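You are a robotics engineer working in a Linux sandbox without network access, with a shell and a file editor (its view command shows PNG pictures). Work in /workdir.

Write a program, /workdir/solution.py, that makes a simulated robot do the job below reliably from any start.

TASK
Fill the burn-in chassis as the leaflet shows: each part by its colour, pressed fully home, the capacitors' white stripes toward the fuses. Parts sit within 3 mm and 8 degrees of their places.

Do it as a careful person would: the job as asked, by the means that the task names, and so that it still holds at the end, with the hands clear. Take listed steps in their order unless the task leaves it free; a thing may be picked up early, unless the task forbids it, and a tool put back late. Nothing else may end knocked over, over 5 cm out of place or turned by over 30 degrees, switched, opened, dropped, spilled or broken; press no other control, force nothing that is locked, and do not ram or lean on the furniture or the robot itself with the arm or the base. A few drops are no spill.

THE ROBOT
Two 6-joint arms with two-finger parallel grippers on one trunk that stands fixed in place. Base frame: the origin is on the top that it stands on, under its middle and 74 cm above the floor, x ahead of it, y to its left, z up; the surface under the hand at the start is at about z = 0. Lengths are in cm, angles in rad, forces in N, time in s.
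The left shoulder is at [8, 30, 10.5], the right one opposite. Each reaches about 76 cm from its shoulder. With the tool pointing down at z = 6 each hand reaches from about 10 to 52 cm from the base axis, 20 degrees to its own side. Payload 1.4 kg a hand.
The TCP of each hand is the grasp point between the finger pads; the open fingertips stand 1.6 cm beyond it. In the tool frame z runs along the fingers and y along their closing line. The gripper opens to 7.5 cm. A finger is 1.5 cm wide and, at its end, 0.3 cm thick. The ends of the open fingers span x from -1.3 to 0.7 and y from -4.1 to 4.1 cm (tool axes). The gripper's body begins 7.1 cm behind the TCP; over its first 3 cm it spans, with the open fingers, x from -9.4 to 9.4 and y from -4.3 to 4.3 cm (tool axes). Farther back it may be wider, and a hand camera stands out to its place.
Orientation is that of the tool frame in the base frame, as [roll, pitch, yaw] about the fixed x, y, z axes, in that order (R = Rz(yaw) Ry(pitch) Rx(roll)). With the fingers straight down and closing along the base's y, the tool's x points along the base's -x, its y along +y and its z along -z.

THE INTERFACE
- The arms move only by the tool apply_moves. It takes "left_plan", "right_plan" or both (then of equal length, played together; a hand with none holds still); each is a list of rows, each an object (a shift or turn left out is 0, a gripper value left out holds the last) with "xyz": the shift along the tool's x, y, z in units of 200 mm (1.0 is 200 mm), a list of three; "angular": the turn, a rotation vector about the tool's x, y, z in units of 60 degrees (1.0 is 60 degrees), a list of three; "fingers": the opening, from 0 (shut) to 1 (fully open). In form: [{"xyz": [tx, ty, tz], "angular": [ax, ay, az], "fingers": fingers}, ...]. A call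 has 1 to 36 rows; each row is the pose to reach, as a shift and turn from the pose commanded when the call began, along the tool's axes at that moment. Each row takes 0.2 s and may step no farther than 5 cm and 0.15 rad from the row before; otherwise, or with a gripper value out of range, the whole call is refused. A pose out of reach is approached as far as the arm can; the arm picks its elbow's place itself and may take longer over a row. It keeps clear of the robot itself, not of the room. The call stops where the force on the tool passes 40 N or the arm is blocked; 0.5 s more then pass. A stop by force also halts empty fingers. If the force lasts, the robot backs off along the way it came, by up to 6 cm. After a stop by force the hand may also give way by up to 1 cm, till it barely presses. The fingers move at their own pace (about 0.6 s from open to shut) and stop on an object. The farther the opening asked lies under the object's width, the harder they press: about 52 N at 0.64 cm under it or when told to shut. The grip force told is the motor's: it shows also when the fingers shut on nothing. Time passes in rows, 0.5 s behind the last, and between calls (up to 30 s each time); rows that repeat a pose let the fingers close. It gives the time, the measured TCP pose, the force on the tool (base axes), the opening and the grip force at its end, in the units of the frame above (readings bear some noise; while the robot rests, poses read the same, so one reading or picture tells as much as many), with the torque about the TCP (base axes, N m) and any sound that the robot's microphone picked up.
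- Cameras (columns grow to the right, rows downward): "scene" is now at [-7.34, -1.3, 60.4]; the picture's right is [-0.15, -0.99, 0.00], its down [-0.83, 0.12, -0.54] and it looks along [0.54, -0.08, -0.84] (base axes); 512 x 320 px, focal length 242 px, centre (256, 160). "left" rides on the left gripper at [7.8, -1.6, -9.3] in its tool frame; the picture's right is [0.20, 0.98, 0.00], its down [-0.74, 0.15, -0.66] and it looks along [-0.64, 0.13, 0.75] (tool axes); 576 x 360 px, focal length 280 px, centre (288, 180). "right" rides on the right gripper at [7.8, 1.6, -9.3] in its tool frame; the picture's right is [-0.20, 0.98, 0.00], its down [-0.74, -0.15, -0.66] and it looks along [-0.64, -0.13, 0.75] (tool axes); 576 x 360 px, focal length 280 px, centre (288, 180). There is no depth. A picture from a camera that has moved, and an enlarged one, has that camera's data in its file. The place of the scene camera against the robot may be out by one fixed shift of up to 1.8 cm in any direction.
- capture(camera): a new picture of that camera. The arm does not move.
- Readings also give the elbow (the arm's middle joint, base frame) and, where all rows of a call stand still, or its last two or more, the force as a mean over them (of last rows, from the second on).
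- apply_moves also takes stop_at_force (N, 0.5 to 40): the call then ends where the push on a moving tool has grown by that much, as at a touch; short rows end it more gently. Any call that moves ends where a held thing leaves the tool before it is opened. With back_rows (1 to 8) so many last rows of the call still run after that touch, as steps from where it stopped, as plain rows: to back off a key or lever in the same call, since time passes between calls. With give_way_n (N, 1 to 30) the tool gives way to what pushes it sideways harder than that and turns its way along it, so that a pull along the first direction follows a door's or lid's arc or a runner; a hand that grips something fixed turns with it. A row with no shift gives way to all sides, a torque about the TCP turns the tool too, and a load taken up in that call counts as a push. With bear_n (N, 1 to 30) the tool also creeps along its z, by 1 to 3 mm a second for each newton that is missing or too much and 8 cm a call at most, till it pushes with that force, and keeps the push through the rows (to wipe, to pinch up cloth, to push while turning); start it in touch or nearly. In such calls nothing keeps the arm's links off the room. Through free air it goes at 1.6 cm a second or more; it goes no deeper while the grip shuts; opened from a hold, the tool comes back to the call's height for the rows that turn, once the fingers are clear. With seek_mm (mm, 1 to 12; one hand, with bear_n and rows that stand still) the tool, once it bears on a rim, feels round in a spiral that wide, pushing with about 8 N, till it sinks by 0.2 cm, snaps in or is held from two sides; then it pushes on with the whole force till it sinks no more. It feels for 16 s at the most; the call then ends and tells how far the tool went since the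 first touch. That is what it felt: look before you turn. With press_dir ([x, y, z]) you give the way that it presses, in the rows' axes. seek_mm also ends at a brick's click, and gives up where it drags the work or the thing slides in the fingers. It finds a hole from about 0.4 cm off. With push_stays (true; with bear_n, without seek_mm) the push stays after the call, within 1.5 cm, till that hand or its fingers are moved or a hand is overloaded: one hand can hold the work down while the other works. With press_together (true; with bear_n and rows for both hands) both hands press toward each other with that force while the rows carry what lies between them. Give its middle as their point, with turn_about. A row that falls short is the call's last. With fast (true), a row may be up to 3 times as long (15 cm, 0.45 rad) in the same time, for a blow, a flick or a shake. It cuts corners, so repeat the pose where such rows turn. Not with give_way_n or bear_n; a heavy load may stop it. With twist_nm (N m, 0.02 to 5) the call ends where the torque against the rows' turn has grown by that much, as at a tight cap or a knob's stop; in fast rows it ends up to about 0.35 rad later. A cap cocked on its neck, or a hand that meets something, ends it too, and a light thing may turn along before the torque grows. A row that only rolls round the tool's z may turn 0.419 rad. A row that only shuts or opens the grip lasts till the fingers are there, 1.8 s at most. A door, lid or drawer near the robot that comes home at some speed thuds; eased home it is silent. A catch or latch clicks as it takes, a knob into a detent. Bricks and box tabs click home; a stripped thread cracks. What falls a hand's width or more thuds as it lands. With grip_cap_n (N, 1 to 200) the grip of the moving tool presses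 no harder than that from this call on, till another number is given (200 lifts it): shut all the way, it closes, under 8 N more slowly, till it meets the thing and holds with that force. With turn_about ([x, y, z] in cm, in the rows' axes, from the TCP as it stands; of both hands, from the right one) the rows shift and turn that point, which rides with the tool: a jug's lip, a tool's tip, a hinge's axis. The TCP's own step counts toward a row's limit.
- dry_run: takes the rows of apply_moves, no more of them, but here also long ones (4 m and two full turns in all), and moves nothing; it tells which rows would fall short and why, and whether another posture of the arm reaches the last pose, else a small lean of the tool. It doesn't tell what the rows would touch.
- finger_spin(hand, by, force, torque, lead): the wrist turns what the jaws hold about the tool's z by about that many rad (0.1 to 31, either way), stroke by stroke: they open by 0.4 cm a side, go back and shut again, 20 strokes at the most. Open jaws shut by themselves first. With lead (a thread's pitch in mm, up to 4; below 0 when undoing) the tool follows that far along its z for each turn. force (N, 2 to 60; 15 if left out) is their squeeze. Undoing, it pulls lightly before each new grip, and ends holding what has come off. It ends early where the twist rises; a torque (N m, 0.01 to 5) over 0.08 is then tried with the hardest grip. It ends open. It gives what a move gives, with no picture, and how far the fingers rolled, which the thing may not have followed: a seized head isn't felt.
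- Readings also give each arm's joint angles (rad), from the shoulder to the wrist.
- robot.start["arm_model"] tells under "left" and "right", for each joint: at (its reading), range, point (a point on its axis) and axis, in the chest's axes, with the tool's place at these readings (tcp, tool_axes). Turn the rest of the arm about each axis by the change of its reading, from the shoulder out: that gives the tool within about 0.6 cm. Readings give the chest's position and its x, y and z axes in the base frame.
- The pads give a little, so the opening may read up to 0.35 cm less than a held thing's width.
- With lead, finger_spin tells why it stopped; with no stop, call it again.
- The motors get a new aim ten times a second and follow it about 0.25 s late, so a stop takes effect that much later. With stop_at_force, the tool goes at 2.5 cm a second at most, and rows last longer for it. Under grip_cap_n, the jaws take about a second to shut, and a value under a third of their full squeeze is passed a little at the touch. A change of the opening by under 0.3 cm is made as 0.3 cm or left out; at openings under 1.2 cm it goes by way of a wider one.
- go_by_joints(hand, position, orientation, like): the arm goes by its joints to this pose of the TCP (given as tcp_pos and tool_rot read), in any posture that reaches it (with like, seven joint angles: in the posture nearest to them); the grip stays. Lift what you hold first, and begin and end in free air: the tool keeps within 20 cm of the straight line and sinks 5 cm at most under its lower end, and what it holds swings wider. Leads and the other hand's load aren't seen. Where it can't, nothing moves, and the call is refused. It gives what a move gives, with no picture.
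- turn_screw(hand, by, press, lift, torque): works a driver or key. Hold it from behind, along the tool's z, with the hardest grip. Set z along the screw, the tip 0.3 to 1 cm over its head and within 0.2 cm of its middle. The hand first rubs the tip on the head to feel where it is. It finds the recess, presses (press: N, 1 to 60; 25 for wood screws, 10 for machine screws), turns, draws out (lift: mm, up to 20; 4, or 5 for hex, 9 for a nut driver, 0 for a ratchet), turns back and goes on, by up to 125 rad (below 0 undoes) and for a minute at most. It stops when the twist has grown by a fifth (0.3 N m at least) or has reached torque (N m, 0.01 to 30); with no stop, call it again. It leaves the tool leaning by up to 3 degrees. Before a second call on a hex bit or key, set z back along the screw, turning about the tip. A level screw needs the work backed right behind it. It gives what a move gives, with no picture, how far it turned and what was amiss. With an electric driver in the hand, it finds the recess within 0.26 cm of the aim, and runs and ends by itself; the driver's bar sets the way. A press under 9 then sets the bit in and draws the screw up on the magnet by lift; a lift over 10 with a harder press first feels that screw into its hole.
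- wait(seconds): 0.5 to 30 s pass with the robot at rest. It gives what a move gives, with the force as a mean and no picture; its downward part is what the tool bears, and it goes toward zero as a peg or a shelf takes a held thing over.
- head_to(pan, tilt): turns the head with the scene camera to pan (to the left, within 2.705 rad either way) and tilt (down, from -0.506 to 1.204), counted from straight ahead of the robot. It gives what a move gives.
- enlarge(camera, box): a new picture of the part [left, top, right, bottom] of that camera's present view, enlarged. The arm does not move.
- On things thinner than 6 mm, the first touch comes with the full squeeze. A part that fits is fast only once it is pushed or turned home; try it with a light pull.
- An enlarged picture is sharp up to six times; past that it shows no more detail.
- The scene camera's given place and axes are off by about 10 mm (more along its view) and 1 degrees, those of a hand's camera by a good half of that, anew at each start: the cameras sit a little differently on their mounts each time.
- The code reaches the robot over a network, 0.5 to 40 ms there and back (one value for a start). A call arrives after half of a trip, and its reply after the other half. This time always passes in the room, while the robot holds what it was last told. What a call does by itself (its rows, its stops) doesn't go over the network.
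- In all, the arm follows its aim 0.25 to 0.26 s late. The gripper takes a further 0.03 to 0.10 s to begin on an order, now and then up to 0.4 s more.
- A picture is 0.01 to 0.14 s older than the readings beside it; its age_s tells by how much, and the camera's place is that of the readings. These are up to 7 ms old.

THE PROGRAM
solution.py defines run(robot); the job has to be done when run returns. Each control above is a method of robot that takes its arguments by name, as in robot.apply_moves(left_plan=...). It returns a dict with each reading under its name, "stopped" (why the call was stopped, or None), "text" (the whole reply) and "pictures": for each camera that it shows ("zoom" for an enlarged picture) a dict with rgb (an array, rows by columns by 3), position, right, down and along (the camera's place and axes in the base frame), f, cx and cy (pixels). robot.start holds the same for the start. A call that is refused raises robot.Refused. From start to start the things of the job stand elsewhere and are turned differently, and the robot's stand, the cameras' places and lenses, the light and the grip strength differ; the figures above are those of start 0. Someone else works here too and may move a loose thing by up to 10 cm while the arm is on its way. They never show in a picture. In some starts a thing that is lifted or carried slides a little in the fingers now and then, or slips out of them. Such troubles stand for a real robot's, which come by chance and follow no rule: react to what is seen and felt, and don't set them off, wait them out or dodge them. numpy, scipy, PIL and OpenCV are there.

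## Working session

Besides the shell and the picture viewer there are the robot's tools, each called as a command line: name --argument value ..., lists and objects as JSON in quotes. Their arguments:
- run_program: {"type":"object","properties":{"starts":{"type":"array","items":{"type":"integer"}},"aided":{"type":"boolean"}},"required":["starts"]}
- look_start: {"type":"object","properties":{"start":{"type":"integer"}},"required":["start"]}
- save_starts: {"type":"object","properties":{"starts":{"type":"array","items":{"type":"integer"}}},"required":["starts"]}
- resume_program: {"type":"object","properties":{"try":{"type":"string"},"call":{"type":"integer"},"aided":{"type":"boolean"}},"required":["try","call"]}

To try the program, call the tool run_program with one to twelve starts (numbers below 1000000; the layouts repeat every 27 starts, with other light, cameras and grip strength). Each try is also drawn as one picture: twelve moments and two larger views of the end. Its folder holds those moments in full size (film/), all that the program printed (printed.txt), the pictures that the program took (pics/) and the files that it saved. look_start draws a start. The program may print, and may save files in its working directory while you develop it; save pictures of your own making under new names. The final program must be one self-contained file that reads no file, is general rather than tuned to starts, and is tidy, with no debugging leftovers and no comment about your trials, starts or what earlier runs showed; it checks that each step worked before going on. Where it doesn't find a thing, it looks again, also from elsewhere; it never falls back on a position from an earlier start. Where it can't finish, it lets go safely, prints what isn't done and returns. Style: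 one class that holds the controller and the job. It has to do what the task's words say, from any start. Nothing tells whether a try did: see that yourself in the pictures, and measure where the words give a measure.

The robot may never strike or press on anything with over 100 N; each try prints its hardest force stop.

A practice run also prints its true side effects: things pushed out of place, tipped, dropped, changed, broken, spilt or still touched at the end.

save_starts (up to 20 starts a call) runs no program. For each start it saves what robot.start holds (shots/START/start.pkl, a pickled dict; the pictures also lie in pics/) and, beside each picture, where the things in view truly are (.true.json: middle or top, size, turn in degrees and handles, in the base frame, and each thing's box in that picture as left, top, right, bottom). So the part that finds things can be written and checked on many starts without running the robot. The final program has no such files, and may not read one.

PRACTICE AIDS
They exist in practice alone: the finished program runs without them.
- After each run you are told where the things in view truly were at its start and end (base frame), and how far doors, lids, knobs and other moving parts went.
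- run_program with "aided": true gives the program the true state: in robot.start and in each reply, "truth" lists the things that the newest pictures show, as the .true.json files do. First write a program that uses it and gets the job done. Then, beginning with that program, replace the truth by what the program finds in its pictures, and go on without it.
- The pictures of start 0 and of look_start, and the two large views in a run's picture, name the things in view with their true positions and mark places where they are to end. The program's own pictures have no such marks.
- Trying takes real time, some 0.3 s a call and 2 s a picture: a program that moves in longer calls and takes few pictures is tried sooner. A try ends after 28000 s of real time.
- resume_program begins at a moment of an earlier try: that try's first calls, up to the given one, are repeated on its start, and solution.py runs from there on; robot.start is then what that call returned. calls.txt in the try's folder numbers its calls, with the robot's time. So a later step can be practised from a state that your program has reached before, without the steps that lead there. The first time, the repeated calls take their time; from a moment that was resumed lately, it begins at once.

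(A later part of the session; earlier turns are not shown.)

```bash
cd /workdir; cat src/60_plan.py; cat dev/mk.sh dev/full.py
```

```text
    # ------------------------------------------------------------ planning

    def blindness(self, arm, tools):
        """The cost of having few sockets in the hand camera's picture at each of these poses."""
        local = carry(invert(tools @ arm.mount) @ self.chassis, SOCKET_SPOTS)
        field = 0.9 * np.array([arm.lens["cx"], arm.lens["cy"]]) / arm.lens["f"]
        return ramp((abs(local[..., :2]) < local[..., 2:] * field).all(-1).sum(-1), 6, 2) ** 2

    def seating_costs(self, arm, part, grips, socket):
        """How hard it is to seat the part with each of the grips."""
        shape, tools = part.shape, self.home(socket) @ invert(grips)
        lift = shift((KINDS[shape.name].pin + HOVER + 0.3) * EZ)
        margins = np.minimum(self.solve(arm, tools)[1], self.solve(arm, lift @ tools)[1])
        lean = np.arccos(grips[:, 2, 2].clip(-1, 1))
        costs = np.full(len(grips), NEVER)
        fine = np.flatnonzero((margins > 0.02) & (lean < 0.85))
        if len(fine):
            grips, tools, bodies = grips[fine], tools[fine], self.things(part)
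            room = finger_room(shape, grips, tools, bodies, opened=0.35)
            bulk = distance(bodies, carry(tools, bulk_points([arm.side]))).min(-1)
            tips = carry(invert(grips), [TIP * EZ, (TIP - 1) * EZ - 0.4 * EX])
            slant = np.arccos(np.sum(unit(grips[:, :3, 3] - arm.mount[:3, 3]) * grips[:, :3, 2], 1))
            hidden = hidden_share(self.fittings(part), (tools @ arm.mount)[:, :3, 3],
                                  carry(self.home(socket), drum(1.2, (0, shape.half[2]), 4)) + 0.6 * EZ)
            costs[fine] = (ramp(slant, 0.7, 0.25) ** 2 + 0.6 * lean[fine] ** 2 + self.blindness(arm, lift @ tools)
                           + 2 * ramp(margins[fine], 0.15, 0.04) ** 2 + 2.5 * hidden
                           + 1.5 * ramp(room, 0.6, 0.15) ** 3 + 0.5 * ramp(bulk, 2, 0.7)
                           + ramp(length(tips[..., :2].mean(1)), 0.4, 1.4) + grip_costs(shape, grips)
                           + NEVER * ((room < 0.1) | (bulk < 0.7) | (slant < 0.22)))
        return costs

    def plan_press(self, arm, socket):
        """The best pose in which the shut fingertips stand on the part in the socket, and their lowest point."""
        part = self.placed[socket]
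        yaw, lean = grid(spread(np.pi, 0.25), np.linspace(-0.6, 0.6, 9)).T
        spins = np.r_[[self.tool(arm)[:3, :3]], about(EZ, yaw) @ about(EY, lean) @ DOWN]
        points = np.outer(np.interp(spins[:, 2, 0], (-0.1, 0.1), FINGER[0, 2:0:-1]), EX) + TIP * EZ
        tools = rigid(spins, self.home(socket)[:3, 3] + part.shape.half[2] * EZ) @ shift(-points)
        raised = shift((KINDS[part.shape.name].pin + 0.4) * EZ) @ tools
        angles, margins = self.solve(arm, np.array([tools, raised]))
        room = self.headroom(arm, angles[0], self.things(part) + self.frame(arm), 0)
        alike = abs(spins[:, :2, 0] @ unit(part.view.pose[:2, 2]))  # as the side that it was last seen from
        costs = (3 * (1 + spins[:, 2, 2]) + 0.4 * length(angles[1] - arm.angles) + self.blindness(arm, raised)
                 + ramp(margins.min(0), 0.15, 0.02) ** 2 + ramp(room, 1.2, 0.3) ** 2
                 + min(part.tries, 1) * (2 * alike ** 2 + 0.3 * self.rng.random(len(tools)))
                 + NEVER * ((margins.min(0) < 0.02) | (room < 0.3)))
        best = costs.argmin()
        return Record(cost=costs[best], arm=arm, grip=invert(tools[best]) @ self.home(socket), point=points[best],
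                      raised=angles[1, best])

    def meeting_merits(self, arm, grip, meetings):
        """How well the arm, with this grip, holds the part at each of the poses and backs off from it."""
        tools = meetings @ invert(grip)
        angles, margins = self.solve(arm, tools)
        fine = (margins > 0) & (carry(tools, OUTPOSTS)[..., 2].min(-1) > 7.5)
        merits = np.full(len(tools), -1, np.float32)
        if fine.any():
            backed = self.solve(arm, tools[fine] @ shift(-BACK_OFF * EZ))[1]
            merits[fine] = np.min([margins[fine], backed + 0.05, 1.45 - angles[fine, 2]], 0).clip(max=0.3)
        return merits

    def passing_costs(self, arm, shape, grips):
        """The cost of passing the part from this arm, at each of the grips, to each grip of the other."""
        table = self.passing_table(shape)
        room = hand_room(shape, grips, table.grips)
        reach = np.zeros(room.shape)
        for i, grip in enumerate(grips):
            merits = self.meeting_merits(arm, grip, self.meetings)
            clear, useful = np.flatnonzero(room[i] > 0.15), merits > 0.05
            both = np.minimum(table.merits[self.other(arm).name][clear][:, useful], merits[useful])
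            reach[i, clear] = both.max(1, initial=0)
        return (1 + 1.5 * ramp(room, 0.7, 0.15) ** 2 + 0.8 * ramp(reach, 0.3, 0.08) ** 2
                + 0.5 * grip_costs(shape, table.grips) + NEVER * (reach < 0.08))

    def passing_table(self, shape):
        """The grips for passing a kind of part, and what it costs to go from one to the next."""
        if shape.name not in self.tables:
            grips = passing_grips(shape)
            merits = {arm.name: np.array([self.meeting_merits(arm, grip, self.meetings) for grip in grips])
                      for arm in self.arms}
            table = self.tables[shape.name] = Record(grips=grips, merits=merits)
            table.costs = {arm.name: self.passing_costs(arm, shape, grips) for arm in self.arms}
        return self.tables[shape.name]

    def direct_costs(self, arm, part, grips, socket):
        return np.array([self.seating_costs(arm, part, grips @ twin, socket) for twin in twins(part.shape)])

    def indirect_costs(self, arm, part, grips, socket):
        """The cost of getting the part home by way of each grip of the other hand."""
        table = self.passing_table(part.shape)
        left = direct = {each.name: self.direct_costs(each, part, table.grips, socket).min(0) for each in self.arms}
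        for _ in range(2):
            onward = {each.name: (table.costs[each.name] + left[self.other(each).name]).min(1) for each in self.arms}
            left = {name: np.minimum(direct[name], onward[name]) for name in direct}
        return self.passing_costs(arm, part.shape, grips) + left[self.other(arm).name]

    def visits(self, part):
        return sum(length(place - part.pose[:3, 3]) < 1.5 for place in self.visited)

    def approach_costs(self, arm, part, angles):
        """The cost of being at each of these angles to look at a loose part, with the other arm parked."""
        eyes = (self.tool(arm, angles) @ arm.mount)[:, :3, 3]
        hidden = hidden_share(self.things(part), eyes, carry(part.pose, corners((0, 0, 0), 0.6 * part.shape.half)))
        room = self.room_among(arm, angles, self.parked(self.other(arm)), 4)
        return 2 * ramp(hidden, 0.2, 0.8) + NEVER * (room < 3)

    def pick_options(self, arm, part):
        """The best ways for the arm to take hold of a loose part, with the slack of the open fingers."""
        shape, loose = part.shape, self.loose_bodies(part)
        walls = self.furniture() + self.fittings() + self.frame(arm)
        grips = pick_grips(shape)
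        grips = grips[(part.pose @ invert(grips))[:, 2, 2] < -0.35]
        tools = part.pose @ invert(grips)
        angles, margins = self.solve(arm, np.array([tools, tools @ shift(-4.5 * EZ), shift(2 * EZ) @ tools]))
        keep = np.flatnonzero(margins.min(0) > 0.03)
        keep = keep[finger_room(shape, grips[keep], tools[keep], GROUND, 0.4) > -0.03]
        if not len(keep):
            return None
        grips, tools, angles, margins = grips[keep], tools[keep], angles[:, keep], margins.min(0)[keep]
        slacks, risks = np.array([0.3, 0.5, 0.8]), []
        for slack in slacks:
            room = np.minimum(finger_room(shape, grips, tools, walls, slack), slack)
            crowd = finger_room(shape, grips, tools, loose, slack)
            grounded = finger_room(shape, grips, tools, GROUND, slack, 0.25) < -0.06
            risks.append(1.5 * ramp(room, 0.7, 0) ** 2 + 6 * np.maximum(-room, 0) + NEVER * (room < -0.3)
                         + 2 * ramp(crowd, 0.4, -0.6) ** 2 + grounded)
        bulk = distance(GROUND + walls + loose, carry(tools, bulk_points([arm.side]))).min(-1)
        folded = np.minimum(own_room(arm.chain, angles[0]), own_room(arm.chain, angles[1]))
        slacks, risks = slacks[np.argmin(risks, 0)], np.min(risks, 0) + grip_costs(shape, grips)
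        costs = (risks + 0.6 * (1 + tools[:, 2, 2]) + 0.5 * ramp(margins, 0.15, 0.03) ** 2
                 + 0.6 * abs(tools[:, 2, 1]) + 0.5 * ramp(bulk, 2, 0.5) + NEVER * ((bulk < 0.5) | (folded < 0.5))
                 + self.approach_costs(arm, part, angles[1]))
        chosen = []
        for i in np.argsort(costs)[:np.sum(costs < NEVER)]:
            if len(chosen) < 36 and all(abs(gap(tools[i], tools[chosen])) @ (1, 1, 0.2, 3, 3, 3) > 0.6):
                chosen.append(i)
        return chosen and Record(grips=grips[chosen], slacks=slacks[chosen], costs=costs[chosen], risks=risks[chosen])

    def plan_pick(self, arms, parts, socket, near=None):
        """The cheapest way to get one of the parts into the socket, starting near a pose if given."""
        best = Record(cost=NEVER)
        for arm, part in product(arms, parts):
            options = self.pick_options(arm, part)
            if not options:
                continue
            tools, tight = part.pose @ invert(options.grips), options.risks > TIGHT
            costs = options.costs + 3 * tight + self.visits(part) * self.rng.normal(0.7, 0.1, len(tools))
            if near is not None:
                costs = costs + 0.4 * ramp(length(gap(near, tools)[:, 3:]), 0.1, 0.7)
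            onward = self.direct_costs(arm, part, options.grips, socket).min(0)
            if costs.min() + 1 < min(best.cost, (costs + onward).min()):
                onward = np.minimum(onward, self.indirect_costs(arm, part, options.grips, socket).min(1))
                onward = onward.clip(max=RELAYING)
            i = np.argmin(costs + onward)
            if costs[i] + onward[i] < best.cost:
                opening = grip_widths(part.shape, options.grips[i]) + 2 * options.slacks[i]
                best = Record(cost=costs[i] + onward[i], step=self.pick, arm=arm, part=part, socket=socket,
                              tool=tools[i], grip=options.grips[i], opening=opening, tight=tight[i])
        return best if best.cost < NEVER else None

    def remoteness(self, arm, places):
        """How far each place on the table is outside the range in which the arm works well, from 0 to 1."""
        radius = length((carry(invert(arm.base), places) - arm.chain.points[0])[:, :2])
        return ramp(radius, 42, 54) + ramp(radius, 25, 15)

    def push_options(self, part):
        """The best few shifts that slide a loose part into the open, and their costs."""
        bodies = self.furniture() + self.fittings() + self.loose_bodies(part)
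        points = carry(part.pose, np.r_[part.shape.probes, part.shape.tips])
        heading, reach = grid(spread(np.pi, 0.1), (2, 3.5, 5, 7, 9, 11.5, 14)).T
        ways = about(EZ, heading)[..., 0] * reach[:, None]
        tracks, ends = points + ways[:, None, None] * np.linspace(0, 1, 12)[:, None, None], part.pose[:3, 3] + ways
        room, ground = distance(bodies, tracks, 1.5), distance(GROUND, tracks, 1.5)
        scraping = np.max([min(each[0, 0].min(), 0) - each.min((1, 2)) for each in (room, ground)], 0)
        brink = abs((abs(ends[:, :2] - BOARD.centre) - BOARD.half).max(1))
        rolling = length(np.cross(unit(ways), part.pose[:3, 2])) * (part.shape.name == "capacitor")
        askew = abs(np.sin(2 * (heading - np.arctan2(part.pose[1, 2], part.pose[0, 2]))))
        costs = (2.5 * ramp(room[:, -1].min(1), 1.4, 0) + 5 * ramp(room[:, -1], 1.4, 0).mean(1) + 0.06 * reach
                 + 4 * np.maximum(scraping, 0) + rolling ** 2 + 0.4 * ramp(askew, 0.2, 1) + 0.8 * ramp(brink, 3.5, 1.5)
                 + 6 * np.min([self.remoteness(arm, ends) for arm in self.arms], 0)
                 + NEVER * ((scraping > 0.25) | (room[0, 0].min() < -0.4) | (points[:, 2].min() > 1.5)))
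        best = np.argsort(costs)[:min(np.sum(costs < NEVER), 60)]
        return zip(ways[best], costs[best])

    def push_stroke(self, arm, part, way, forked):
        """The best way for the arm to push a part so far, with its fingertips shut or, more steadily, apart."""
        points = np.concatenate([body.points for body in part_bodies(part)])
        opening = forked * max(0.4 * np.ptp(points @ np.cross(EZ, unit(way))), 1.2)
        yaw, lean = grid(np.arange(0, 24, 12 if forked else 1) * np.pi / 12, (-0.5, -0.25, 0, 0.25, 0.5)).T
        behind = ((points - part.pose[:3, 3]) @ unit(way)).min() - 1.1
        start = (part.pose[:3, 3] + behind * unit(way)) * (1, 1, 0) + (points[:, 2].min() + 0.55) * EZ
        tools = rigid(about(EZ, yaw + np.arctan2(way[1], way[0])) @ about(EY, lean) @ DOWN, start) @ shift(-TIP * EZ)
        stops = np.r_[[5 * EZ], np.linspace(0, way + 0.6 * unit(way), 2 + int(length(way) / 2.5))]
        angles, margins = self.solve(arm, shift(stops)[:, None] @ tools)
        room = self.headroom(arm, np.concatenate(angles[1:]), self.things(part) + self.frame(arm), opening)
        room = np.minimum(room.reshape(-1, len(tools)).min(0),
                          distance(part_bodies(part), carry(tools, finger_points(opening))).min(1))
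        costs = (lean ** 2 + 2 * ramp(room, 0.45, 0) ** 2 + self.approach_costs(arm, part, angles[0])
                 + (not forked) * 0.15 * length(way) + self.visits(part) * self.rng.normal(0.7, 0.2, len(tools))
                 + NEVER * ((margins.min(0) < 0.05) | (room < 0.05) | (abs(angles[0] - angles[-1]).max(1) > 1)))
        return Record(cost=costs.min(), step=self.push, arm=arm, part=part, tool=tools[costs.argmin()],
                      way=stops[-1], opening=opening)

    def plan_push(self, arms, parts):
        """The best way to push one of the parts into the open."""
        best = Record(cost=NEVER)
        for part in parts:
            for (way, cost), arm, forked in product(self.push_options(part), arms, (True, False)):
                if cost + (not forked) * 0.15 * length(way) < best.cost:
                    plan = self.push_stroke(arm, part, way, forked)
                    plan.cost += cost
                    best = plan if plan.cost < best.cost else best
        return best if best.cost < NEVER else None

    def plan_rest(self, arm):
        """The pose of the tool that lays its part on the kit board, in the open and as flat as the grip allows."""
        part, bodies = arm.held, self.obstacles(arm)[len(GROUND):]
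        places = np.r_[BOARD.centre, BOARD_TOP] + self.rng.uniform(-1, 1, (6000, 3)) * np.r_[np.subtract(BOARD.half, 3), 0]
        places = places[distance(bodies, places + EZ) > 2.5]
        yaw, lean = self.rng.uniform((-np.pi, -1), (np.pi, 1), (len(places), 2)).T
        spins = about(EZ, yaw) @ about(EY, lean) @ DOWN
        points = np.concatenate([finger_points(arm.width), OUTPOSTS] + [body.points for body in part_bodies(part)])
        tools = rigid(spins, places - spins @ part.pose[:3, 3] * (1, 1, 0))
        tools[:, 2, 3] += 0.1 - (spins[:, 2] @ points.T).min(1)
        angles, margins = self.solve(arm, np.array([tools, shift(3 * EZ) @ tools]))
        poses = tools @ part.pose
        rolling = abs(poses[:, 1, 2]) * (part.shape.name == "capacitor")  # toward the board's near edge
        room = self.headroom(arm, angles[0], bodies, arm.width + 1)
        costs = (2 * poses[:, 2, 3] + 0.03 * length(places) + 3 * ramp(room, 3, 0.8) ** 2 + rolling
                 + 3 * self.remoteness(arm, places) + NEVER * ((margins.min(0) < 0.05) | (room < 0.8)))
        if costs.min() >= NEVER:
            raise RuntimeError("there is no free place for the part")
        return tools[costs.argmin()]

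    def arms_apart(self, arm, angles, others):
        """How far each arm's links stay from the other arm, at each pair of this arm's angles and the other's."""
        limbs, hands = [], []
        for each, q in ((arm, angles), (self.other(arm), others)):
            tools = self.tool(each, q)
            limbs.append(self.limb_lines(each, tools).reshape(len(q), -1, 3))
            hands.append(carry(tools, OUTPOSTS))
        pairs = (limbs[0], limbs[1], 2 * LIMB), (limbs[0], hands[1], LIMB), (limbs[1], hands[0], LIMB)
        return np.min([length(a[:, None] - b[:, :, None]).min((1, 2)) - radius for a, b, radius in pairs], 0)

    def plan_meeting(self, giver, costs):
        """Where the hands meet for the cheapest pass: the giver's angles and the taker's grip."""
        taker, part = self.other(giver), giver.held
        table, bodies = self.passing_table(part.shape), self.things() + self.frame(giver)
        own = self.meeting_merits(giver, part.pose, self.meetings)

        def score(meetings):
            holding = self.solve(giver, meetings @ invert(part.pose))[0]
            room = [self.headroom(giver, holding, bodies, 4)]
            for back in (0, 7):
                taking = self.solve(taker, meetings @ invert(grip) @ shift(-back * EZ))[0]
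                room += [self.headroom(taker, taking, bodies, 4), self.arms_apart(giver, holding, taking) - 0.7]
            merits = np.min([self.meeting_merits(giver, part.pose, meetings), self.meeting_merits(taker, grip, meetings),
                             0.06 * (np.min(room, 0) - 1)], 0)
            return merits + (merits > 0.06) * (1 - 0.01 * meetings[:, 2, 3] - 0.02 * length(holding - giver.angles))

        for i in np.argsort(costs)[:min(np.sum(costs < NEVER), 12)]:
            grip, merits = table.grips[i], np.minimum(own, table.merits[taker.name][i])
            seeds = self.meetings[np.argsort(-merits)[:min(np.sum(merits > 0), 100)]]
            best = climb(score, seeds, np.repeat((3, 0.25), 3), 6, self.rng)[:1]
            if score(best)[0] > 0.06:
                return self.solve(giver, best[0] @ invert(part.pose))[0], grip
        raise RuntimeError("the hands cannot meet")
#!/bin/bash
cd /workdir; if [ -z "$1" ]; then cat src/*.py > solution.py; else cat src/*.py dev/store.py dev/harness.py "$@" > solution.py; fi; python3 -m py_compile solution.py
def run(robot):
    j=make(robot); trace(j); SPY.limit=LIMIT
    guard(j,j.work)
LIMIT=2400
```

```bash
cd /workdir; cat src/35_find.py; grep -n "def fit_chassis" -A60 src/30_vision.py; cat dev/trace.py
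```

```text
def blobs(mask, least):
    """The pixels of each patch of the mask that has at least this area, largest first."""
    _, labels, stats, _ = cv2.connectedComponentsWithStats(mask.astype(np.uint8))
    areas = stats[1:, cv2.CC_STAT_AREA]
    return [np.argwhere(labels == i + 1)[:, ::-1] * 1.0 for i in np.argsort(-areas) if areas[i] >= least]


def chassis_guesses(view):
    """Poses that the chassis may have, but for a half turn, by the green patches in a view in the base frame."""
    for pixels in blobs(tint(view, "green") > 0.5, 200)[:3]:
        centre, size, angle = cv2.minAreaRect(on_level(view, pixels, PANEL_TOP)[:, :2].astype(np.float32))
        yaw = np.radians(angle + 90 * (size[0] > size[1]))
        if 20 < max(size) < 40:
            yield rigid(about(EZ, yaw), (*centre, 0))


def leaflet_panels(view):
    """The pixels of the corners of green patches behind the chassis, and the sheet's pose by each."""
    for pixels in blobs(tint(view, "green") > 0.5, 4e-3 * view.f ** 2)[:6]:
        ray = rays(view, pixels)
        upright = ray[:, :0:-1] / ray[:, :1]
        quad = pixels[(upright / upright.std(0) @ np.sign(PANEL_CORNERS).T).argmax(0)]
        spots = on_level(view, quad, np.repeat(PANEL_LEVELS, 2)[:, None])
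        across = (spots[1] - spots[0] + spots[3] - spots[2]) / 2
        if spots[:, 0].min() > CHASSIS_HALF[0] + 2 and abs(length(across) - PANEL_WIDTH) < 1.5:
            yaw = np.arctan2(-across[0], across[1])
            yield quad, rigid(about(EZ, yaw), spots.mean(0) * (1, 1, 0))


def read_panel(view, quad):
    """The colour for each socket as a green panel shows it; None if it is not the view from above."""
    mapping = cv2.getPerspectiveTransform(PANEL_CORNERS.astype(np.float32), quad.astype(np.float32))
    patch = grid(spread(1.5, 0.1), spread(1.5, 0.1))
    pixels = {socket: cv2.perspectiveTransform((patch + (x, y))[None], mapping)
              for socket, (_, x, y) in SOCKETS.items()}
    colours = {}
    for name, choices in COLOURS.items():
        places = {socket: pixels[socket] for socket in SOCKETS if SOCKETS[socket][0] == name}
        if len(choices) == 1 and min(lookup(tint(view, choices[0]), at).mean() for at in places.values()) < 0.1:
            return None
        blueness = np.array([lookup(view.rgb, at)[0].mean(0) @ (-1, 0, 1) for at in places.values()])
        if len(choices) == 2 and np.ptp(blueness) < 0.025:
            return None
        for socket, blue in zip(places, blueness > (blueness.min() + blueness.max()) / 2):
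            colours[socket] = choices[0 if blue else -1]
    return colours


def fit_mount(views, width, mount):
    """The hand camera's pose on the tool, by its views of the shut and the open fingers; or None."""
    tips = [(0, APEX), (1, APEX + (width / 2 + 0.16) * EY), (1, APEX - (width / 2 + 0.16) * EY)]
    views = [Record(**{**vars(view), "pose": mount}) for view in views]
    greys = [view.rgb[..., 0] for view in views]
    up = unit(np.diff(project(views[0], np.array([APEX - EY, APEX + EY]))[0], axis=0)[0]) @ [[0, -1], [1, 0]]
    seen = []
    for i, tip in tips:
        dark = (np.percentile(greys[i], 3) + np.median(greys[i][:100])) / 2
        patches = blobs((greys[i] < dark) & (greys[1 - i] > greys[i] * 1.5), 150)
        pixels = np.concatenate([np.zeros((0, 2))] + patches)
        pixels = pixels[length(pixels - project(views[i], tip)[0]) < 80]
        if not len(pixels):
            return None
        seen.append(pixels[pixels @ up > (pixels @ up).max() - 3].mean(0) + up * 1.5)

    def misses(step):
        views[0].pose = views[1].pose = nudge(mount, step)
        pixels = [project(views[i], tip)[0] for i, tip in tips]
        return np.r_[np.ravel(np.subtract(pixels, seen)), step / (0.6, 0.6, 0.6, 0.01, 0.01, 0.01)]

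    fit = least_squares(misses, np.zeros(6))
    return nudge(mount, fit.x) if length(fit.fun) < 5 else None


def part_bodies(part):
    return [moved(part.shape.body, part.pose), moved(part.shape.pins, part.pose)]


def in_work_area(points):
    return (abs(points[..., :2] - WORK_AREA.centre) < WORK_AREA.half).all(-1)


def lookalikes(colour):
    """The kinds and colours of the parts that may pass for one of this colour."""
    return next(kinds for kinds in LOOKALIKES.values() if colour in dict(kinds).values())


def coloured_spots(view, known):
    """The places and colours of what shows in the work area besides the known bodies, nearest first."""
    covered = cv2.dilate((depth_map(view, known) < FAR).astype(np.uint8), np.ones((7, 7), np.uint8))
    spots = []
    for colour in LOOKALIKES:
        mask = (tint(view, colour) > 0.5) & (covered == 0)
        inward = cv2.distanceTransform(mask.astype(np.uint8), cv2.DIST_L2, 3)
        for pixels in blobs(mask, 8):
            merit = lookup(inward, pixels[None, :30000])[0] - 0.2 * length(pixels[:30000] - pixels.mean(0))
            place = on_level(view, pixels[merit.argmax()], 2.0)
            area = len(pixels) * (project(view, place)[1] / view.f) ** 2
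            if in_work_area(place) and 0.6 < area < 60:
                spots.append(Record(place=place, colour=colour))
    return sorted(spots, key=lambda spot: length(spot.place - view.pose[:3, 3]))


def recognise(views, place, colour, bodies, rng, guess=None):
    """The part that best explains a patch of the colour at this place in the first view, or None."""
    parts = []
    for name, shade in lookalikes(colour):
        shape = SHAPES[name]
        seeds = resting_poses(views[0], shape, project(views[0], place)[0], bodies, rng)
        if guess is not None:
            near = nudge(guess, rng.normal(size=(8, 1, 6)) * (0.2, 0.2, 0.1, 0, 0, 0)) @ shape.turns
            seeds = np.r_[near.reshape(-1, 4, 4), seeds]
        fit = fit_loose(views, shape, shade, seeds, bodies, rng)
        if fit.share > 0.3 and fit.ratings[0] * shape.area > 1.2:
            parts.append(Record(shape=shape, colour=shade, pose=fit.pose, votes=fit.votes, merit=fit.score * shape.area))
    return max(parts, key=lambda part: part.merit, default=None)


def tinted_share(view, part, pose):
    """How much of the part's coloured surface shows its colour, if it has this pose; 1 if it is hidden."""
    scale = view.f / project(view, pose[:3, 3])[1]
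    skin = part.shape.fine[part.shape.fine[:, 7] == TINT]
    own = tint(view, part.colour)
    votes, area = (agreement(view, image, part.shape, skin, pose[None])[0] for image in (own, np.ones_like(own)))
    return votes / area if area > 1.2 * scale ** 2 else 1.0


def still_there(view, part):
    """Whether the view leaves it open that the part lies where it was seen."""
    if tinted_share(view, part, part.pose) > 0.35:
        return True
    fit = refine([view], part.shape, part.colour, part.pose, np.repeat((0.05, 0.02), 3), (0.15, 0.08, 0.05))
    return fit.share > 0.6 and tinted_share(view, part, fit.pose) > 0.1
255:def fit_chassis(view, rng, doubt):
256-    """A fit that gives the camera's pose by the chassis, or None; the view's may be off by the doubt."""
257-    pose, reaches = np.eye(4), (0.3, 0.2, 0.12, 0.08, 0.05)
258-    slack = doubt * np.array([1, 1, 0.6, 0.02, 0.02, 0.025])
259-    if doubt > 0.4:
260-        maps = 2 * np.stack([tint(view, "green"), tint(view, "white")]) - 1
261-        seeds = nudge(pose, rng.normal(size=(int(1200 * doubt), 6)) * slack)
262-        pose = climb(lambda poses: agreement(view, maps, CHASSIS, CHASSIS.coarse, poses),
263-                     seeds, slack / 3, 8, rng)[0]
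264-        reaches = (0.9, 0.7, 0.5) + reaches
265-    fit = refine([view], CHASSIS, "white", pose, slack, reaches)
266-    fit.camera = invert(fit.pose) @ view.pose
267-    return fit if fit.share > 0.45 and fit.matched * fit.share > 30 else None
268-
269-
270-def board_colours(view):
271-    """The colours, with green as 1, of the kit board in a located and masked view."""
272-    pixels, depth = project(view, grid(spread(15, 1.5) - 1, spread(35, 1.5), [BOARD_TOP]))
273-    seen = in_frame(view, pixels, 2) & (depth < lookup(view.depth, pixels[None])[0] + 0.3)
274-    colours = lookup(view.rgb, pixels[None])[0]
275-    colours = colours[seen & (colours.min(1) > 0.25) & (colours.max(1) < 0.97)]
276-    return colours / colours[:, 1:2]
277-
278-
279-def clearance(shape, poses, bodies):
280-    return distance(bodies, carry(poses, shape.probes), 1.5).min(-1)
281-
282-
283-def plausibility(shape, poses, bodies):
284-    """How well loose parts in these poses would rest among the bodies; 0 is best."""
285-    points = carry(poses, np.r_[shape.probes, shape.tips])
286-    room = distance(bodies, points, 1.5)
287-    sunk = np.maximum(-room[:, :len(shape.probes)].min(1) - 0.15, -points[..., 2].min(1) - 0.15)
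288-    spans = (points - poses[:, None, :3, 3]) @ drum(1, [0], 8).T - 4 * np.maximum(room - 0.15, 0)[..., None]
289-    toppling = -spans.max(1).min(1)
290-    upright = abs(poses[:, 2, :3])
291-    lean = np.sqrt(np.maximum(1 - upright.max(1) ** 2, 0))
292-    if shape.name == "capacitor":
293-        lean = np.minimum(upright[:, 2], length(upright[:, :2]))
294-    return -0.6 * np.maximum(sunk, 0) - 0.12 * toppling.clip(0, 3) - 0.04 * ramp(lean, 0.05, 0.25)
295-
296-
297-def witness(view, shape, colour, pose):
298-    """What a view has to say on a part near this pose."""
299-    scale = view.f / project(view, pose[:3, 3])[1]
300-    return Record(view=view, shape=shape, area=shape.area * scale ** 2, maps=evidence(view, shape, colour, scale))
301-
302-
303-def rate(seen, poses, fine=False):
304-    """How well each of the poses agrees with a witness; about 1 for a clear match."""
305-    return agreement(seen.view, seen.maps, seen.shape, seen.shape.fine if fine else seen.shape.coarse, poses) / seen.area
306-
307-
308-def resting_poses(view, shape, pixel, bodies, rng):
309-    """Poses in which a part that shows at the pixel could rest on the bodies."""
310-    faces = np.r_[about(EY, np.arange(4) * np.pi / 2), about(EX, [-np.pi / 2, np.pi / 2])]
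311-    rolls = about(EZ, np.arange(0, 6.2, np.pi / 4) if shape.name == "capacitor" else np.zeros(1))
312-    flat = about(EZ, np.arange(0, 6.2, np.pi / 12))[:, None, None] @ faces[:, None] @ rolls
313-    spins = np.r_[flat.reshape(-1, 3, 3), Rotation.random(900, random_state=rng).as_matrix()]
314-    spots = np.array([on_level(view, pixel, z) for z in np.arange(0.5, 7.5, 0.4)])
315-    free = distance(bodies, spots) > 0.2


# ---- dev tracing of the whole job
def gd(g): return 'lean%4.0f roll%4.0f at %s'%(np.degrees(np.arctan2(g[0,2],g[2,2])),np.degrees(np.arctan2(g[1,0],g[1,1])),g[:3,3])
def truth_of(part,pose,j):
    if not SPY.truth: return ''
    org=j.__dict__.get('_org')
    c=[t for t in SPY.truth if part.colour in t['name'] and part.shape.name in t['name']]
    if not c or org is None: return ''
    k=KINDS[part.shape.name]; mid=carry(pose,[[0,0,k.pin/2]])[0]+org
    P=np.array([t['centre'] for t in c],float); return 'err %s'%(mid-P[length(P-mid).argmin()])
def trace(j,keep=False):
    C=ChassisFiller; G=globals()
    def wrap(name,pre=None,post=None):
        f=getattr(C,name)
        def g(self,*a,**k):
            if pre: pre(*a,**k)
            r=f(self,*a,**k)
            if post: post(r,*a,**k)
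            return r
        setattr(C,name,g)
    def wrapf(name,post):
        f=G[name]
        def g(*a,**k):
            r=f(*a,**k); post(r,*a,**k); return r
        G[name]=g
    def record(name):
        f=G[name]
        def g(*a,**k):
            args=pack([x for x in a if not isinstance(x,np.random.Generator)]); r=f(*a,**k)
            out=r.pose if hasattr(r,'pose') else r
            note(name,args=args,out=out,truth=SPY.truth,org=j.__dict__.get('_org'),tools=[j.tool(x) for x in j.arms],widths=[x.width for x in j.arms]); return r
        G[name]=g
    for name in ('fit_held','fit_offered','recognise','fit_seated'): record(name)
    def org():
        c=invert(j.stand)[:2,3]; cand=np.array([(37.5,-6),(37.5,-11),(37.5,-16),(32.5,-21),(32.5,-11),(32.5,-16),(32.5,-6),(37.5,-21)]); j._org=np.r_[cand[length(cand-c).argmin()],0]
    wrap('find_chassis',post=lambda r:org())
    wrap('prepare',post=lambda r:say('prepared',[(p.colour[:3],p.shape.name[:3],'%.2f'%(p.merit/p.shape.area)) for p in j.loose]))
    wrap('survey',post=lambda r:say('survey',len(j.loose)))
    wrap('look_closer',pre=lambda p:say('look_closer',p))
    def ck(tag):
        j._c=j.__dict__.get('_c',0)+1; dump(j,f's{SPY.n}.pkl'); return tag
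    wrap('pick',pre=lambda p:say(ck('PICK'),p.socket,p.arm.name,p.part.colour,p.part.pose[:3,3],'cost %.2f'%p.cost,'TIGHT'*int(p.tight),gd(p.grip),'tilt %.0f open %.1f'%(np.degrees(np.arccos(-p.tool[2,2])),p.opening)))
    wrap('push',pre=lambda p:say(ck('PUSH'),p.arm.name,p.part.colour,p.part.pose[:3,3],p.way,'cost %.2f open %.1f'%(p.cost,p.opening)))
    wrap('locate',post=lambda r,arm,p:say('  located',p.colour,p.shape.name,p.pose[:3,3],p.pose[:3,2],'m %.2f'%(p.merit/p.shape.area),truth_of(p,p.pose,j)))
    wrap('close_on',pre=lambda arm,p,tool:j.__dict__.update(_goal=(arm.name,tool)),post=lambda r,arm,p,tool:say('  closed',arm.name,'w %.2f'%arm.width,gd(r.pose),'miss',gap(np.eye(4),invert(tool)@j.tool(arm))[:3]))
    wrapf('fit_held',lambda r,view,p,w,rng:say('  held',gd(r.pose),'score %.2f share %.2f shown %.2f moved %.2f'%(r.score,r.share,r.shown,apart(p.shape,r.pose,p.pose))))
    wrap('check_grip',post=lambda r,arm:(lambda t:t and say('      ',t))(truth_of(arm.held,j.tool(arm)@arm.held.pose,j)))
    wrap('hand_over',pre=lambda g,c:say(ck('PASS'),g.name,'cost %.2f'%c.min()))
    wrap('plan_meeting',post=lambda r,g,c:say('  meeting',r[0],gd(r[1]),'room %.2f'%hand_room(g.held.shape,g.held.pose[None],r[1][None])[0,0]))
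    wrap('find_offered',post=lambda r,t:say('  offered',gap(j.tool(j.other(t))@j.other(t).held.pose,r)*[1,1,1,57,57,57]))
    wrap('seat',pre=lambda arm,s:say(ck('SEAT'),s,arm.name,gd(arm.held.pose)))
    def pins(r,arm,bias):
        P=r[0]@r[1]; s=min(SOCKETS,key=lambda s:length(P[:2,3]-j.home(s)[:2,3])); T=j.home(s)@shift(arm.held.shape.half[2]*EZ)
        say('    pins',gap(T,P)*[10,10,10,57,57,57],'grip',arm.held.pose[:3,3],truth_of(arm.held,r[0]@shift(bias)@arm.held.pose,j))
    wrap('sight_pins',post=pins)
    wrap('press',pre=lambda arm,p,*f,**k:say('  press',f))
    wrap('relax',pre=lambda arm:abs(arm.force[2])>9 and say('      F',arm.force))
    wrap('press_home',pre=lambda s:say(ck('PRESS'),s),post=lambda r,s:say('DONE' if s in j.done else 'again',s,truth_of(j.placed[s],j.home(s),j)))
    def insp(r,arm,s):
        p=j.placed[s]; say('  proud %.2f lean %.1f'%(proudness(p),np.degrees(np.arccos(-p.pose[2,2]))),arm.name,'tilt %.0f'%np.degrees(np.arccos(-r[2,2])),truth_of(p,j.home(s),j))
    wrap('inspect',post=insp)
    wrap('put_down',pre=lambda arm:say(ck('PUT'),arm.name))
    wrap('recover',pre=lambda:ck('REC'))
    A=C.align; FC=G['fit_chassis']; L=[]
    def fc(view,rng,doubt):
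        r=FC(view,rng,doubt); L.append((doubt,)+((int(r.matched),round(float(r.share),2)) if r else ())); return r
    G['fit_chassis']=fc
    def align(self,eye,view):
        L.clear(); c=self.chassis; p=view.pose; r=A(self,eye,view)
        if len(L)>1 or c is not self.chassis or not r: say('    align',eye.name,L,gap(np.eye(4),self.chassis)[[0,1,5]]*[1,1,57],[(t['centre'],t['yaw']) for t in SPY.truth or [] if 'chassis' in t['name']])
        note('align',view=view,prior=p,chassis=c,after=self.chassis,fits=list(L),eye=eye.name,truth=SPY.truth,org=j.__dict__.get('_org')); return r
    C.align=align
    def pr(*a):
        say('**',*a)
        if 'the fingers did not' in str(a[-1]) and 'behind' not in str(a[-1]):
            arm=j.arms[j._goal[0]=='right']; say('   miss',gap(np.eye(4),invert(j._goal[1])@j.tool(arm))*[1,1,1,57,57,57],'w %.2f'%arm.width,'F',arm.force)
    G['print']=pr
```

```bash
cd /workdir; dev/lg.sh 045_start116 1120 1420 | cut -c1-170 | head -150; grep -n "def fit_held" -A32 src/30_vision.py; grep -n "def refine_held" -A14 src/30_vision.py
```

```text
[1121 1600.8] align left [(0.3, 131, 0.9)] [-0.03 -0.19 -0.19] [([37.5, -16.0, 2.5], -90.0)]
[1122 1600.8] held lean 27 roll -90 at [0.29 0.02 1.32] score -0.07 share 0.57 shown 0.55 moved 0.42
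[1122 1600.8] err [0.1 0.06 0.21]
[1126 1603.8] held lean 33 roll -89 at [0.28 0.02 1.47] score -0.06 share 0.55 shown 0.60 moved 0.32
[1126 1603.8] err [-0.04 0.21 -0.03]
[1126 1603.8] pins [-1.24 1.99 4.58 6.13 0.6 0.09] grip [0.28 0.02 1.47] err [-0.02 0.14 0.05]
[1130 1606.0] held lean 30 roll -90 at [0.3 0.02 1.33] score 0.11 share 0.60 shown 0.63 moved 0.23
[1130 1606.0] err [0.03 0.21 0.08]
[1130 1606.0] pins [-2.35 3.47 3.29 -2.81 -0.44 0.26] grip [0.3 0.02 1.33] err [0.04 0.15 0.13]
[1134 1608.2] held lean 26 roll -90 at [0.34 0.01 1.18] score 0.03 share 0.57 shown 0.59 moved 0.28
[1134 1608.2] err [0.17 0.28 0.33]
[1134 1608.2] pins [-0.45 0.74 4.69 -4.1 -0.87 0.54] grip [0.34 0.01 1.18] err [0.01 0.22 0.26]
[1138 1610.5] held lean 26 roll -90 at [0.37 0.01 1.12] score -0.07 share 0.52 shown 0.58 moved 0.08
[1138 1610.5] err [0.08 0.33 0.31]
[1138 1610.5] pins [ 0.9 1.56 5.66 -0.55 0.33 -0.43] grip [0.37 0.01 1.12] err [-0.01 0.3 0.27]
[1142 1612.7] held lean 27 roll -89 at [0.24 0.03 1.39] score -0.04 share 0.52 shown 0.61 moved 0.35
[1142 1612.7] err [0.12 0.22 0.19]
[1142 1612.7] pins [ 1.46 -3.64 4.58 0.27 -0.19 -0.81] grip [0.24 0.03 1.39] err [0.03 0.05 0.16]
[1146 1614.9] held lean 35 roll -90 at [0.3 0.01 1.47] score 0.00 share 0.50 shown 0.64 moved 0.34
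[1146 1614.9] err [ 0.23 0.25 -0.08]
[1146 1614.9] pins [-0.13 2.73 4.01 8.72 -0.13 -1.37] grip [0.3 0.01 1.47] err [ 0.07 0.14 -0.02]
[1150 1617.1] held lean 37 roll -90 at [0.34 0.01 1.43] score 0.09 share 0.48 shown 0.67 moved 0.10
[1150 1617.1] err [ 0.06 0.26 -0.02]
[1150 1617.1] pins [-1.46 7.2 1.12 1.57 -0.03 0.4 ] grip [0.34 0.01 1.43] err [0.04 0.2 0.01]
[1153 1621.6] press (16,)
[1154 1623.5] F [-0.8 2.2 18.3]
[1157 1624.5] held lean 36 roll -90 at [0.35 0.01 1.39] score 0.13 share 0.52 shown 0.67 moved 0.07
[1157 1624.5] err [-0.02 0.33 0.04]
[1157 1624.5] pins [ 1.46 0.3 2.93 -0.97 -0.25 0.16] grip [0.35 0.01 1.39] err [ 0.02 0.28 -0.01]
[1160 1626.7] align left [(0.3, 80, 0.67), (0.8, 80, 0.67), (2.0, 80, 0.67)] [-0.03 -0.19 -0.19] [([37.5, -16.0, 2.5], -90.0)]
[1161 1626.7] held lean 39 roll -90 at [0.41 0.01 1.49] score 0.10 share 0.45 shown 0.70 moved 0.23
[1161 1626.7] ** Setback: the part is not seen in the fingers
[1164 1631.8] held lean 35 roll -90 at [0.35 0.02 1.39] score 0.07 share 0.49 shown 0.69 moved 0.03
[1164 1631.8] err [0.16 0.31 0.2 ]
[1164 1631.8] SEAT F2 left lean 35 roll -90 at [0.35 0.02 1.39]
[1166 1635.4] align left [(0.3, 71, 0.58), (0.8, 72, 0.58), (2.0, 71, 0.57)] [-0.03 -0.19 -0.19] [([37.5, -16.0, 2.5], -90.0)]
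[1167 1635.4] held lean 35 roll -90 at [0.36 0.01 1.36] score 0.14 share 0.51 shown 0.68 moved 0.04
[1167 1635.4] err [0.07 0.28 0.08]
[1171 1637.8] held lean 34 roll -90 at [0.34 0.01 1.35] score 0.11 share 0.52 shown 0.65 moved 0.07
[1171 1637.8] err [-0.04 0.26 0.13]
[1171 1637.8] pins [-0.59 0.06 5.51 -0.85 0.21 -0.16] grip [0.34 0.01 1.35] err [0.03 0.26 0.05]
[1174 1640.0] align left [(0.3, 81, 0.66), (0.8, 83, 0.66), (2.0, 83, 0.67)] [-0.03 -0.19 -0.19] [([37.5, -16.0, 2.5], -90.0)]
[1175 1640.0] held lean 37 roll -90 at [ 0.43 -0. 1.27] score 0.14 share 0.48 shown 0.70 moved 0.23
[1175 1640.0] err [-0.12 0.45 0.16]
[1175 1640.0] pins [ 0.02 1.94 5.88 2.81 -0.46 -1.8 ] grip [ 0.43 -0. 1.27] err [-0.03 0.43 0.09]
[1179 1642.3] held lean 41 roll -90 at [0.41 0. 1.4 ] score 0.15 share 0.67 shown 0.70 moved 0.24
[1179 1642.3] err [-0.1 0.34 -0.08]
[1179 1642.3] pins [-2.35 0.9 2.4 3.34 0.31 0.28] grip [0.41 0. 1.4 ] err [-0.04 0.31 -0.06]
[1182 1644.5] align left [(0.3, 63, 0.59), (0.8, 64, 0.61), (2.0, 62, 0.58)] [-0.03 -0.19 -0.19] [([37.5, -16.0, 2.5], -90.0)]
[1182 1644.5] pins [-1.83 0.15 2.33 -0.63 -0.53 0.16] grip [ 0.38 -0. 1.43] err [-0.01 0.26 -0.07]
[1185 1646.8] align left [(0.3, 73, 0.68), (0.8, 71, 0.66), (2.0, 70, 0.66)] [-0.03 -0.19 -0.19] [([37.5, -16.0, 2.5], -90.0)]
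[1185 1646.8] pins [ 0.78 0.08 2.55 -0.46 -1.91 -1.67] grip [0.38 0. 1.43] err [ 0.01 0.25 -0.05]
[1186 1649.3] press (16,)
[1187 1651.2] F [-2.2 2.5 17.3]
[1189 1652.1] align left [(0.3, 70, 0.67), (0.8, 70, 0.67), (2.0, 70, 0.67)] [-0.03 -0.19 -0.19] [([37.5, -16.0, 2.5], -90.0)]
[1189 1652.1] pins [ 0.84 -0.46 2.3 -1.07 -1.78 -1.42] grip [0.36 0. 1.45] err [ 0.02 0.31 -0.07]
[1191 1654.4] press (26,)
[1192 1656.3] F [-2.4 5.1 26. ]
[1194 1657.4] align left [(0.3, 55, 0.59), (0.8, 57, 0.61), (2.0, 57, 0.61)] [-0.03 -0.19 -0.19] [([37.5, -16.0, 2.5], -90.0)]
[1194 1657.4] pins [ 0.54 0. 2.22 -1.68 -1.6 -0.85] grip [0.35 0. 1.46] err [-0.01 0.27 -0.08]
[1197 1659.6] align left [(0.3, 65, 0.67), (0.8, 64, 0.66), (2.0, 65, 0.67)] [-0.03 -0.19 -0.19] [([37.5, -16.0, 2.5], -90.0)]
[1198 1659.6] held lean 42 roll -90 at [ 0.46 -0.01 1.36] score 0.21 share 0.67 shown 0.72 moved 0.23
[1198 1659.6] err [-0.13 0.45 -0.07]
[1198 1659.6] pins [ 0.83 -0.39 1.83 1.24 -1.62 -0.57] grip [ 0.46 -0.01 1.36] err [ 0.02 0.15 -0.12]
[1201 1662.2] align left [(0.3, 62, 0.61), (0.8, 61, 0.6), (2.0, 62, 0.61)] [-0.03 -0.19 -0.19] [([37.5, -16.0, 2.5], -90.0)]
[1201 1662.2] pins [-1.53 -1.77 2.75 -0.19 -0.16 -0.23] grip [ 0.44 -0.01 1.41] err [ 0.03 0.05 -0.12]
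[1204 1664.3] align left [(0.3, 61, 0.67), (0.8, 64, 0.66), (2.0, 65, 0.71)] [-0.03 -0.19 -0.19] [([37.5, -16.0, 2.5], -90.0)]
[1204 1664.3] pins [ 0.25 -0.89 2.43 -0.47 -0.07 0.74] grip [ 0.39 -0. 1.42] err [ 0.01 0.05 -0.16]
[1205 1666.8] press (16,)
[1206 1668.7] F [-1.3 1.4 18.5]
[1209 1669.6] held lean 39 roll -90 at [0.33 0.01 1.52] score 0.18 share 0.71 shown 0.70 moved 0.17
[1209 1669.6] err [-0.21 0.16 -0.02]
[1209 1669.6] pins [ 0.48 -2.73 1.61 -2.51 -0.23 0.59] grip [0.33 0.01 1.52] err [ 0.03 -0.07 -0.14]
[1211 1671.9] press (26,)
[1212 1673.8] F [-4.6 7. 25.6]
[1214 1674.9] pins [ 1.46 -1.58 2.06 -2.37 -0.34 1.54] grip [0.31 0.01 1.47] err [ 0.02 -0.06 -0.1 ]
[1217 1677.0] align left [(0.3, 60, 0.66), (0.8, 60, 0.65), (2.0, 61, 0.66)] [-0.03 -0.19 -0.19] [([37.5, -16.0, 2.5], -90.0)]
[1217 1677.0] pins [ 1.94 -1.92 4.13 -3.41 -0.5 1.6 ] grip [0.37 0. 1.48] err [ 0.06 -0.07 -0.09]
[1220 1679.2] align left [(0.3, 74, 0.66), (0.8, 75, 0.68), (2.0, 76, 0.68)] [-0.03 -0.19 -0.19] [([37.5, -16.0, 2.5], -90.0)]
[1221 1679.2] held lean 38 roll -90 at [0.34 0.01 1.45] score 0.23 share 0.71 shown 0.70 moved 0.08
[1221 1679.2] err [0.12 0.34 0.09]
[1221 1679.2] pins [-0.83 -1.41 4.33 -1.86 0.02 -0.85] grip [0.34 0.01 1.45] err [ 0.1 -0.06 -0.07]
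[1224 1681.5] align left [(0.3, 72, 0.65), (0.8, 68, 0.61), (2.0, 70, 0.64)] [-0.03 -0.19 -0.19] [([37.5, -16.0, 2.5], -90.0)]
[1225 1681.5] held lean 36 roll -90 at [0.32 0.01 1.44] score 0.25 share 0.72 shown 0.69 moved 0.08
[1225 1681.5] err [ 0.14 0.34 -0. ]
[1225 1681.5] pins [ 0.12 -2.32 4.62 -3.43 -0.58 -1.6 ] grip [0.32 0.01 1.44] err [ 0.08 -0.11 -0.04]
[1228 1683.7] align left [(0.3, 68, 0.61), (0.8, 66, 0.6), (2.0, 65, 0.6)] [-0.03 -0.19 -0.19] [([37.5, -16.0, 2.5], -90.0)]
[1229 1683.7] held lean 35 roll -90 at [0.32 0.01 1.42] score 0.12 share 0.51 shown 0.68 moved 0.04
[1229 1683.7] err [0.18 0.25 0. ]
[1229 1683.7] pins [ 0.89 -0.58 2.78 -2.72 -1.27 0.91] grip [0.32 0.01 1.42] err [ 0.14 -0.15 -0.02]
[1232 1686.0] align left [(0.3, 72, 0.67), (0.8, 68, 0.63), (2.0, 66, 0.61)] [ 0.21 -0.02 0.18] [([37.5, -16.0, 2.5], -90.0)]
[1233 1686.0] held lean 35 roll -90 at [0.33 0.01 1.4 ] score 0.15 share 0.52 shown 0.69 moved 0.03
[1233 1686.0] err [ 0.3 0.42 -0.05]
[1233 1686.0] pins [ 0.01 -2.12 3.65 -3.31 -1.54 -0.52] grip [0.33 0.01 1.4 ] err [ 0.35 0.05 -0.04]
[1236 1688.3] align left [(0.3, 71, 0.64), (0.8, 74, 0.67), (2.0, 72, 0.65)] [ 0.21 -0.02 0.18] [([37.5, -16.0, 2.5], -90.0)]
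[1237 1688.3] held lean 33 roll -90 at [0.32 0.01 1.39] score 0.17 share 0.57 shown 0.68 moved 0.07
[1237 1688.3] err [0.21 0.35 0.01]
[1237 1688.3] pins [-0.87 -3.36 4.05 -4.97 -1.4 -0.85] grip [0.32 0.01 1.39] err [ 0.26 -0.02 -0. ]
[1238 1690.9] press (16,)
[1239 1692.8] F [-0.2 1.8 19. ]
[1241 1693.8] align left [(0.3, 73, 0.65), (0.8, 71, 0.63), (2.0, 72, 0.64)] [ 0.21 -0.02 0.18] [([37.5, -16.0, 2.5], -90.0)]
[1242 1693.8] held lean 32 roll -90 at [0.3 0.01 1.41] score 0.17 share 0.60 shown 0.67 moved 0.05
[1242 1693.8] err [0.21 0.35 0.07]
[1242 1693.8] pins [-0.82 -3.97 2.79 -6.13 -1.4 -0.59] grip [0.3 0.01 1.41] err [ 0.27 -0.05 -0.03]
[1246 1696.0] held lean 36 roll -90 at [ 0.38 -0. 1.31] score 0.20 share 0.53 shown 0.72 moved 0.22
[1246 1696.0] err [0.22 0.45 0.08]
[1246 1696.0] pins [-0.13 -1.82 7.46 -3.3 -1.51 -0.37] grip [ 0.38 -0. 1.31] err [0.33 0.08 0.04]
[1250 1698.2] held lean 35 roll -90 at [ 0.36 -0. 1.33] score 0.14 share 0.54 shown 0.68 moved 0.05
[1250 1698.2] err [0.18 0.4 0.17]
[1250 1698.2] pins [-0.18 2.17 4.39 -1.31 -0.1 -0.01] grip [ 0.36 -0. 1.33] err [0.37 0.12 0.04]
[1254 1700.5] held lean 35 roll -90 at [ 0.35 -0. 1.35] score 0.13 share 0.53 shown 0.67 moved 0.03
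[1254 1700.5] err [0.13 0.44 0.07]
[1254 1700.5] pins [ 1.21 -1.15 5.71 -1.78 0.02 0.8 ] grip [ 0.35 -0. 1.35] err [ 0.31 0.1 -0.03]
[1258 1702.8] held lean 34 roll -90 at [0.34 0. 1.36] score 0.14 share 0.55 shown 0.68 moved 0.03
[1258 1702.8] err [0.2 0.35 0.18]
[1258 1702.8] pins [-0.18 1.48 4.35 -1.91 -0.04 0.03] grip [0.34 0. 1.36] err [0.37 0.07 0.03]
[1259 1705.2] press (16,)
[1260 1707.1] F [-1. 2.4 16.9]
[1263 1708.1] held lean 34 roll -90 at [0.34 0. 1.35] score 0.12 share 0.58 shown 0.67 moved 0.01
[1263 1708.1] err [0.14 0.38 0.05]
[1263 1708.1] pins [-0.39 1.65 1.53 -1.94 0.16 0.06] grip [0.34 0. 1.35] err [ 0.36 0.09 -0.05]
[1265 1710.3] press (26,)
[1266 1712.2] F [-3.3 4.1 26.7]
[1268 1713.3] align left [(0.3, 72, 0.68), (0.8, 73, 0.68), (2.0, 76, 0.7)] [ 0.21 -0.02 0.18] [([37.5, -16.0, 2.5], -90.0)]
[1269 1713.3] held lean 33 roll -90 at [0.33 0. 1.37] score 0.10 share 0.50 shown 0.67 moved 0.04
[1269 1713.3] err [ 0.14 0.37 -0.03]
[1269 1713.3] pins [ 0.04 1.71 1.15 -2.91 -0. 0.68] grip [0.33 0. 1.37] err [0.29 0.02 0.01]
[1272 1715.7] align left [(0.3, 71, 0.66), (0.8, 76, 0.69), (2.0, 73, 0.67)] [ 0.21 -0.02 0.18] [([37.5, -16.0, 2.5], -90.0)]
[1273 1715.7] held lean 28 roll -90 at [0.3 0.01 1.3 ] score 0.15 share 0.62 shown 0.64 moved 0.22
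[1273 1715.7] err [0.18 0.35 0.13]
[1273 1715.7] pins [ 0.33 0.09 2.24 -7.81 -0.19 0.63] grip [0.3 0.01 1.3 ] err [0.32 0.01 0.11]
[1277 1718.1] held lean 35 roll -89 at [0.2 0.03 1.68] score 0.01 share 0.53 shown 0.64 moved 0.59
[1277 1718.1] err [ 0.09 0.04 -0.07]
[1277 1718.1] pins [ 2.84 4.42 2.68 6.08 -0.18 -0.38] grip [0.2 0.03 1.68] err [ 0.37 -0.17 -0.24]
[1281 1720.3] held lean 39 roll -89 at [0.24 0.02 1.71] score 0.10 share 0.57 shown 0.68 moved 0.18
[1281 1720.3] err [ 0.07 0.15 -0.26]
[1281 1720.3] pins [-1.25 4.51 1.2 4.32 0.35 0.23] grip [0.24 0.02 1.71] err [ 0.38 -0.11 -0.28]
[1285 1722.5] held lean 40 roll -90 at [0.27 0.02 1.67] score 0.10 share 0.54 shown 0.71 moved 0.07
[1285 1722.5] err [ 0.03 0.14 -0.24]
[1285 1722.5] pins [-0.32 2.82 1.44 1.22 0.1 -0.09] grip [0.27 0.02 1.67] err [ 0.36 -0.09 -0.26]
[1288 1724.7] align left [(0.3, 66, 0.63), (0.8, 65, 0.66), (2.0, 66, 0.67)] [-0.09 -0.22 -0.23] [([37.5, -16.0, 2.5], -90.0)]
[1289 1724.7] held lean 41 roll -90 at [0.35 0.01 1.54] score 0.14 share 0.57 shown 0.71 moved 0.18
[1289 1724.7] err [-0.09 0.16 -0.17]
[1289 1724.7] pins [0.23 2.64 3.16 1.74 0.43 0.78] grip [0.35 0.01 1.54] err [ 0.06 -0.19 -0.18]
[1292 1726.9] align left [(0.3, 66, 0.61), (0.8, 62, 0.57), (2.0, 68, 0.61)] [-0.09 -0.22 -0.23] [([37.5, -16.0, 2.5], -90.0)]
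[1293 1726.9] held lean 40 roll -90 at [ 0.39 -0. 1.41] score 0.21 share 0.67 shown 0.70 moved 0.17
[1293 1726.9] err [-0.12 0.3 -0.08]
[1293 1726.9] pins [2.43 4.07 3.96 0.88 0.06 1.37] grip [ 0.39 -0. 1.41] err [ 0.07 -0.02 -0.1 ]
[1296 1729.2] align left [(0.3, 65, 0.61), (0.8, 65, 0.61), (2.0, 65, 0.61)] [-0.09 -0.22 -0.23] [([37.5, -16.0, 2.5], -90.0)]
[1296 1729.2] pins [ 3.09 2.94 4.74 0.88 -0.09 1.69] grip [0.4 0. 1.39] err [ 0.14 -0.03 -0.13]
```

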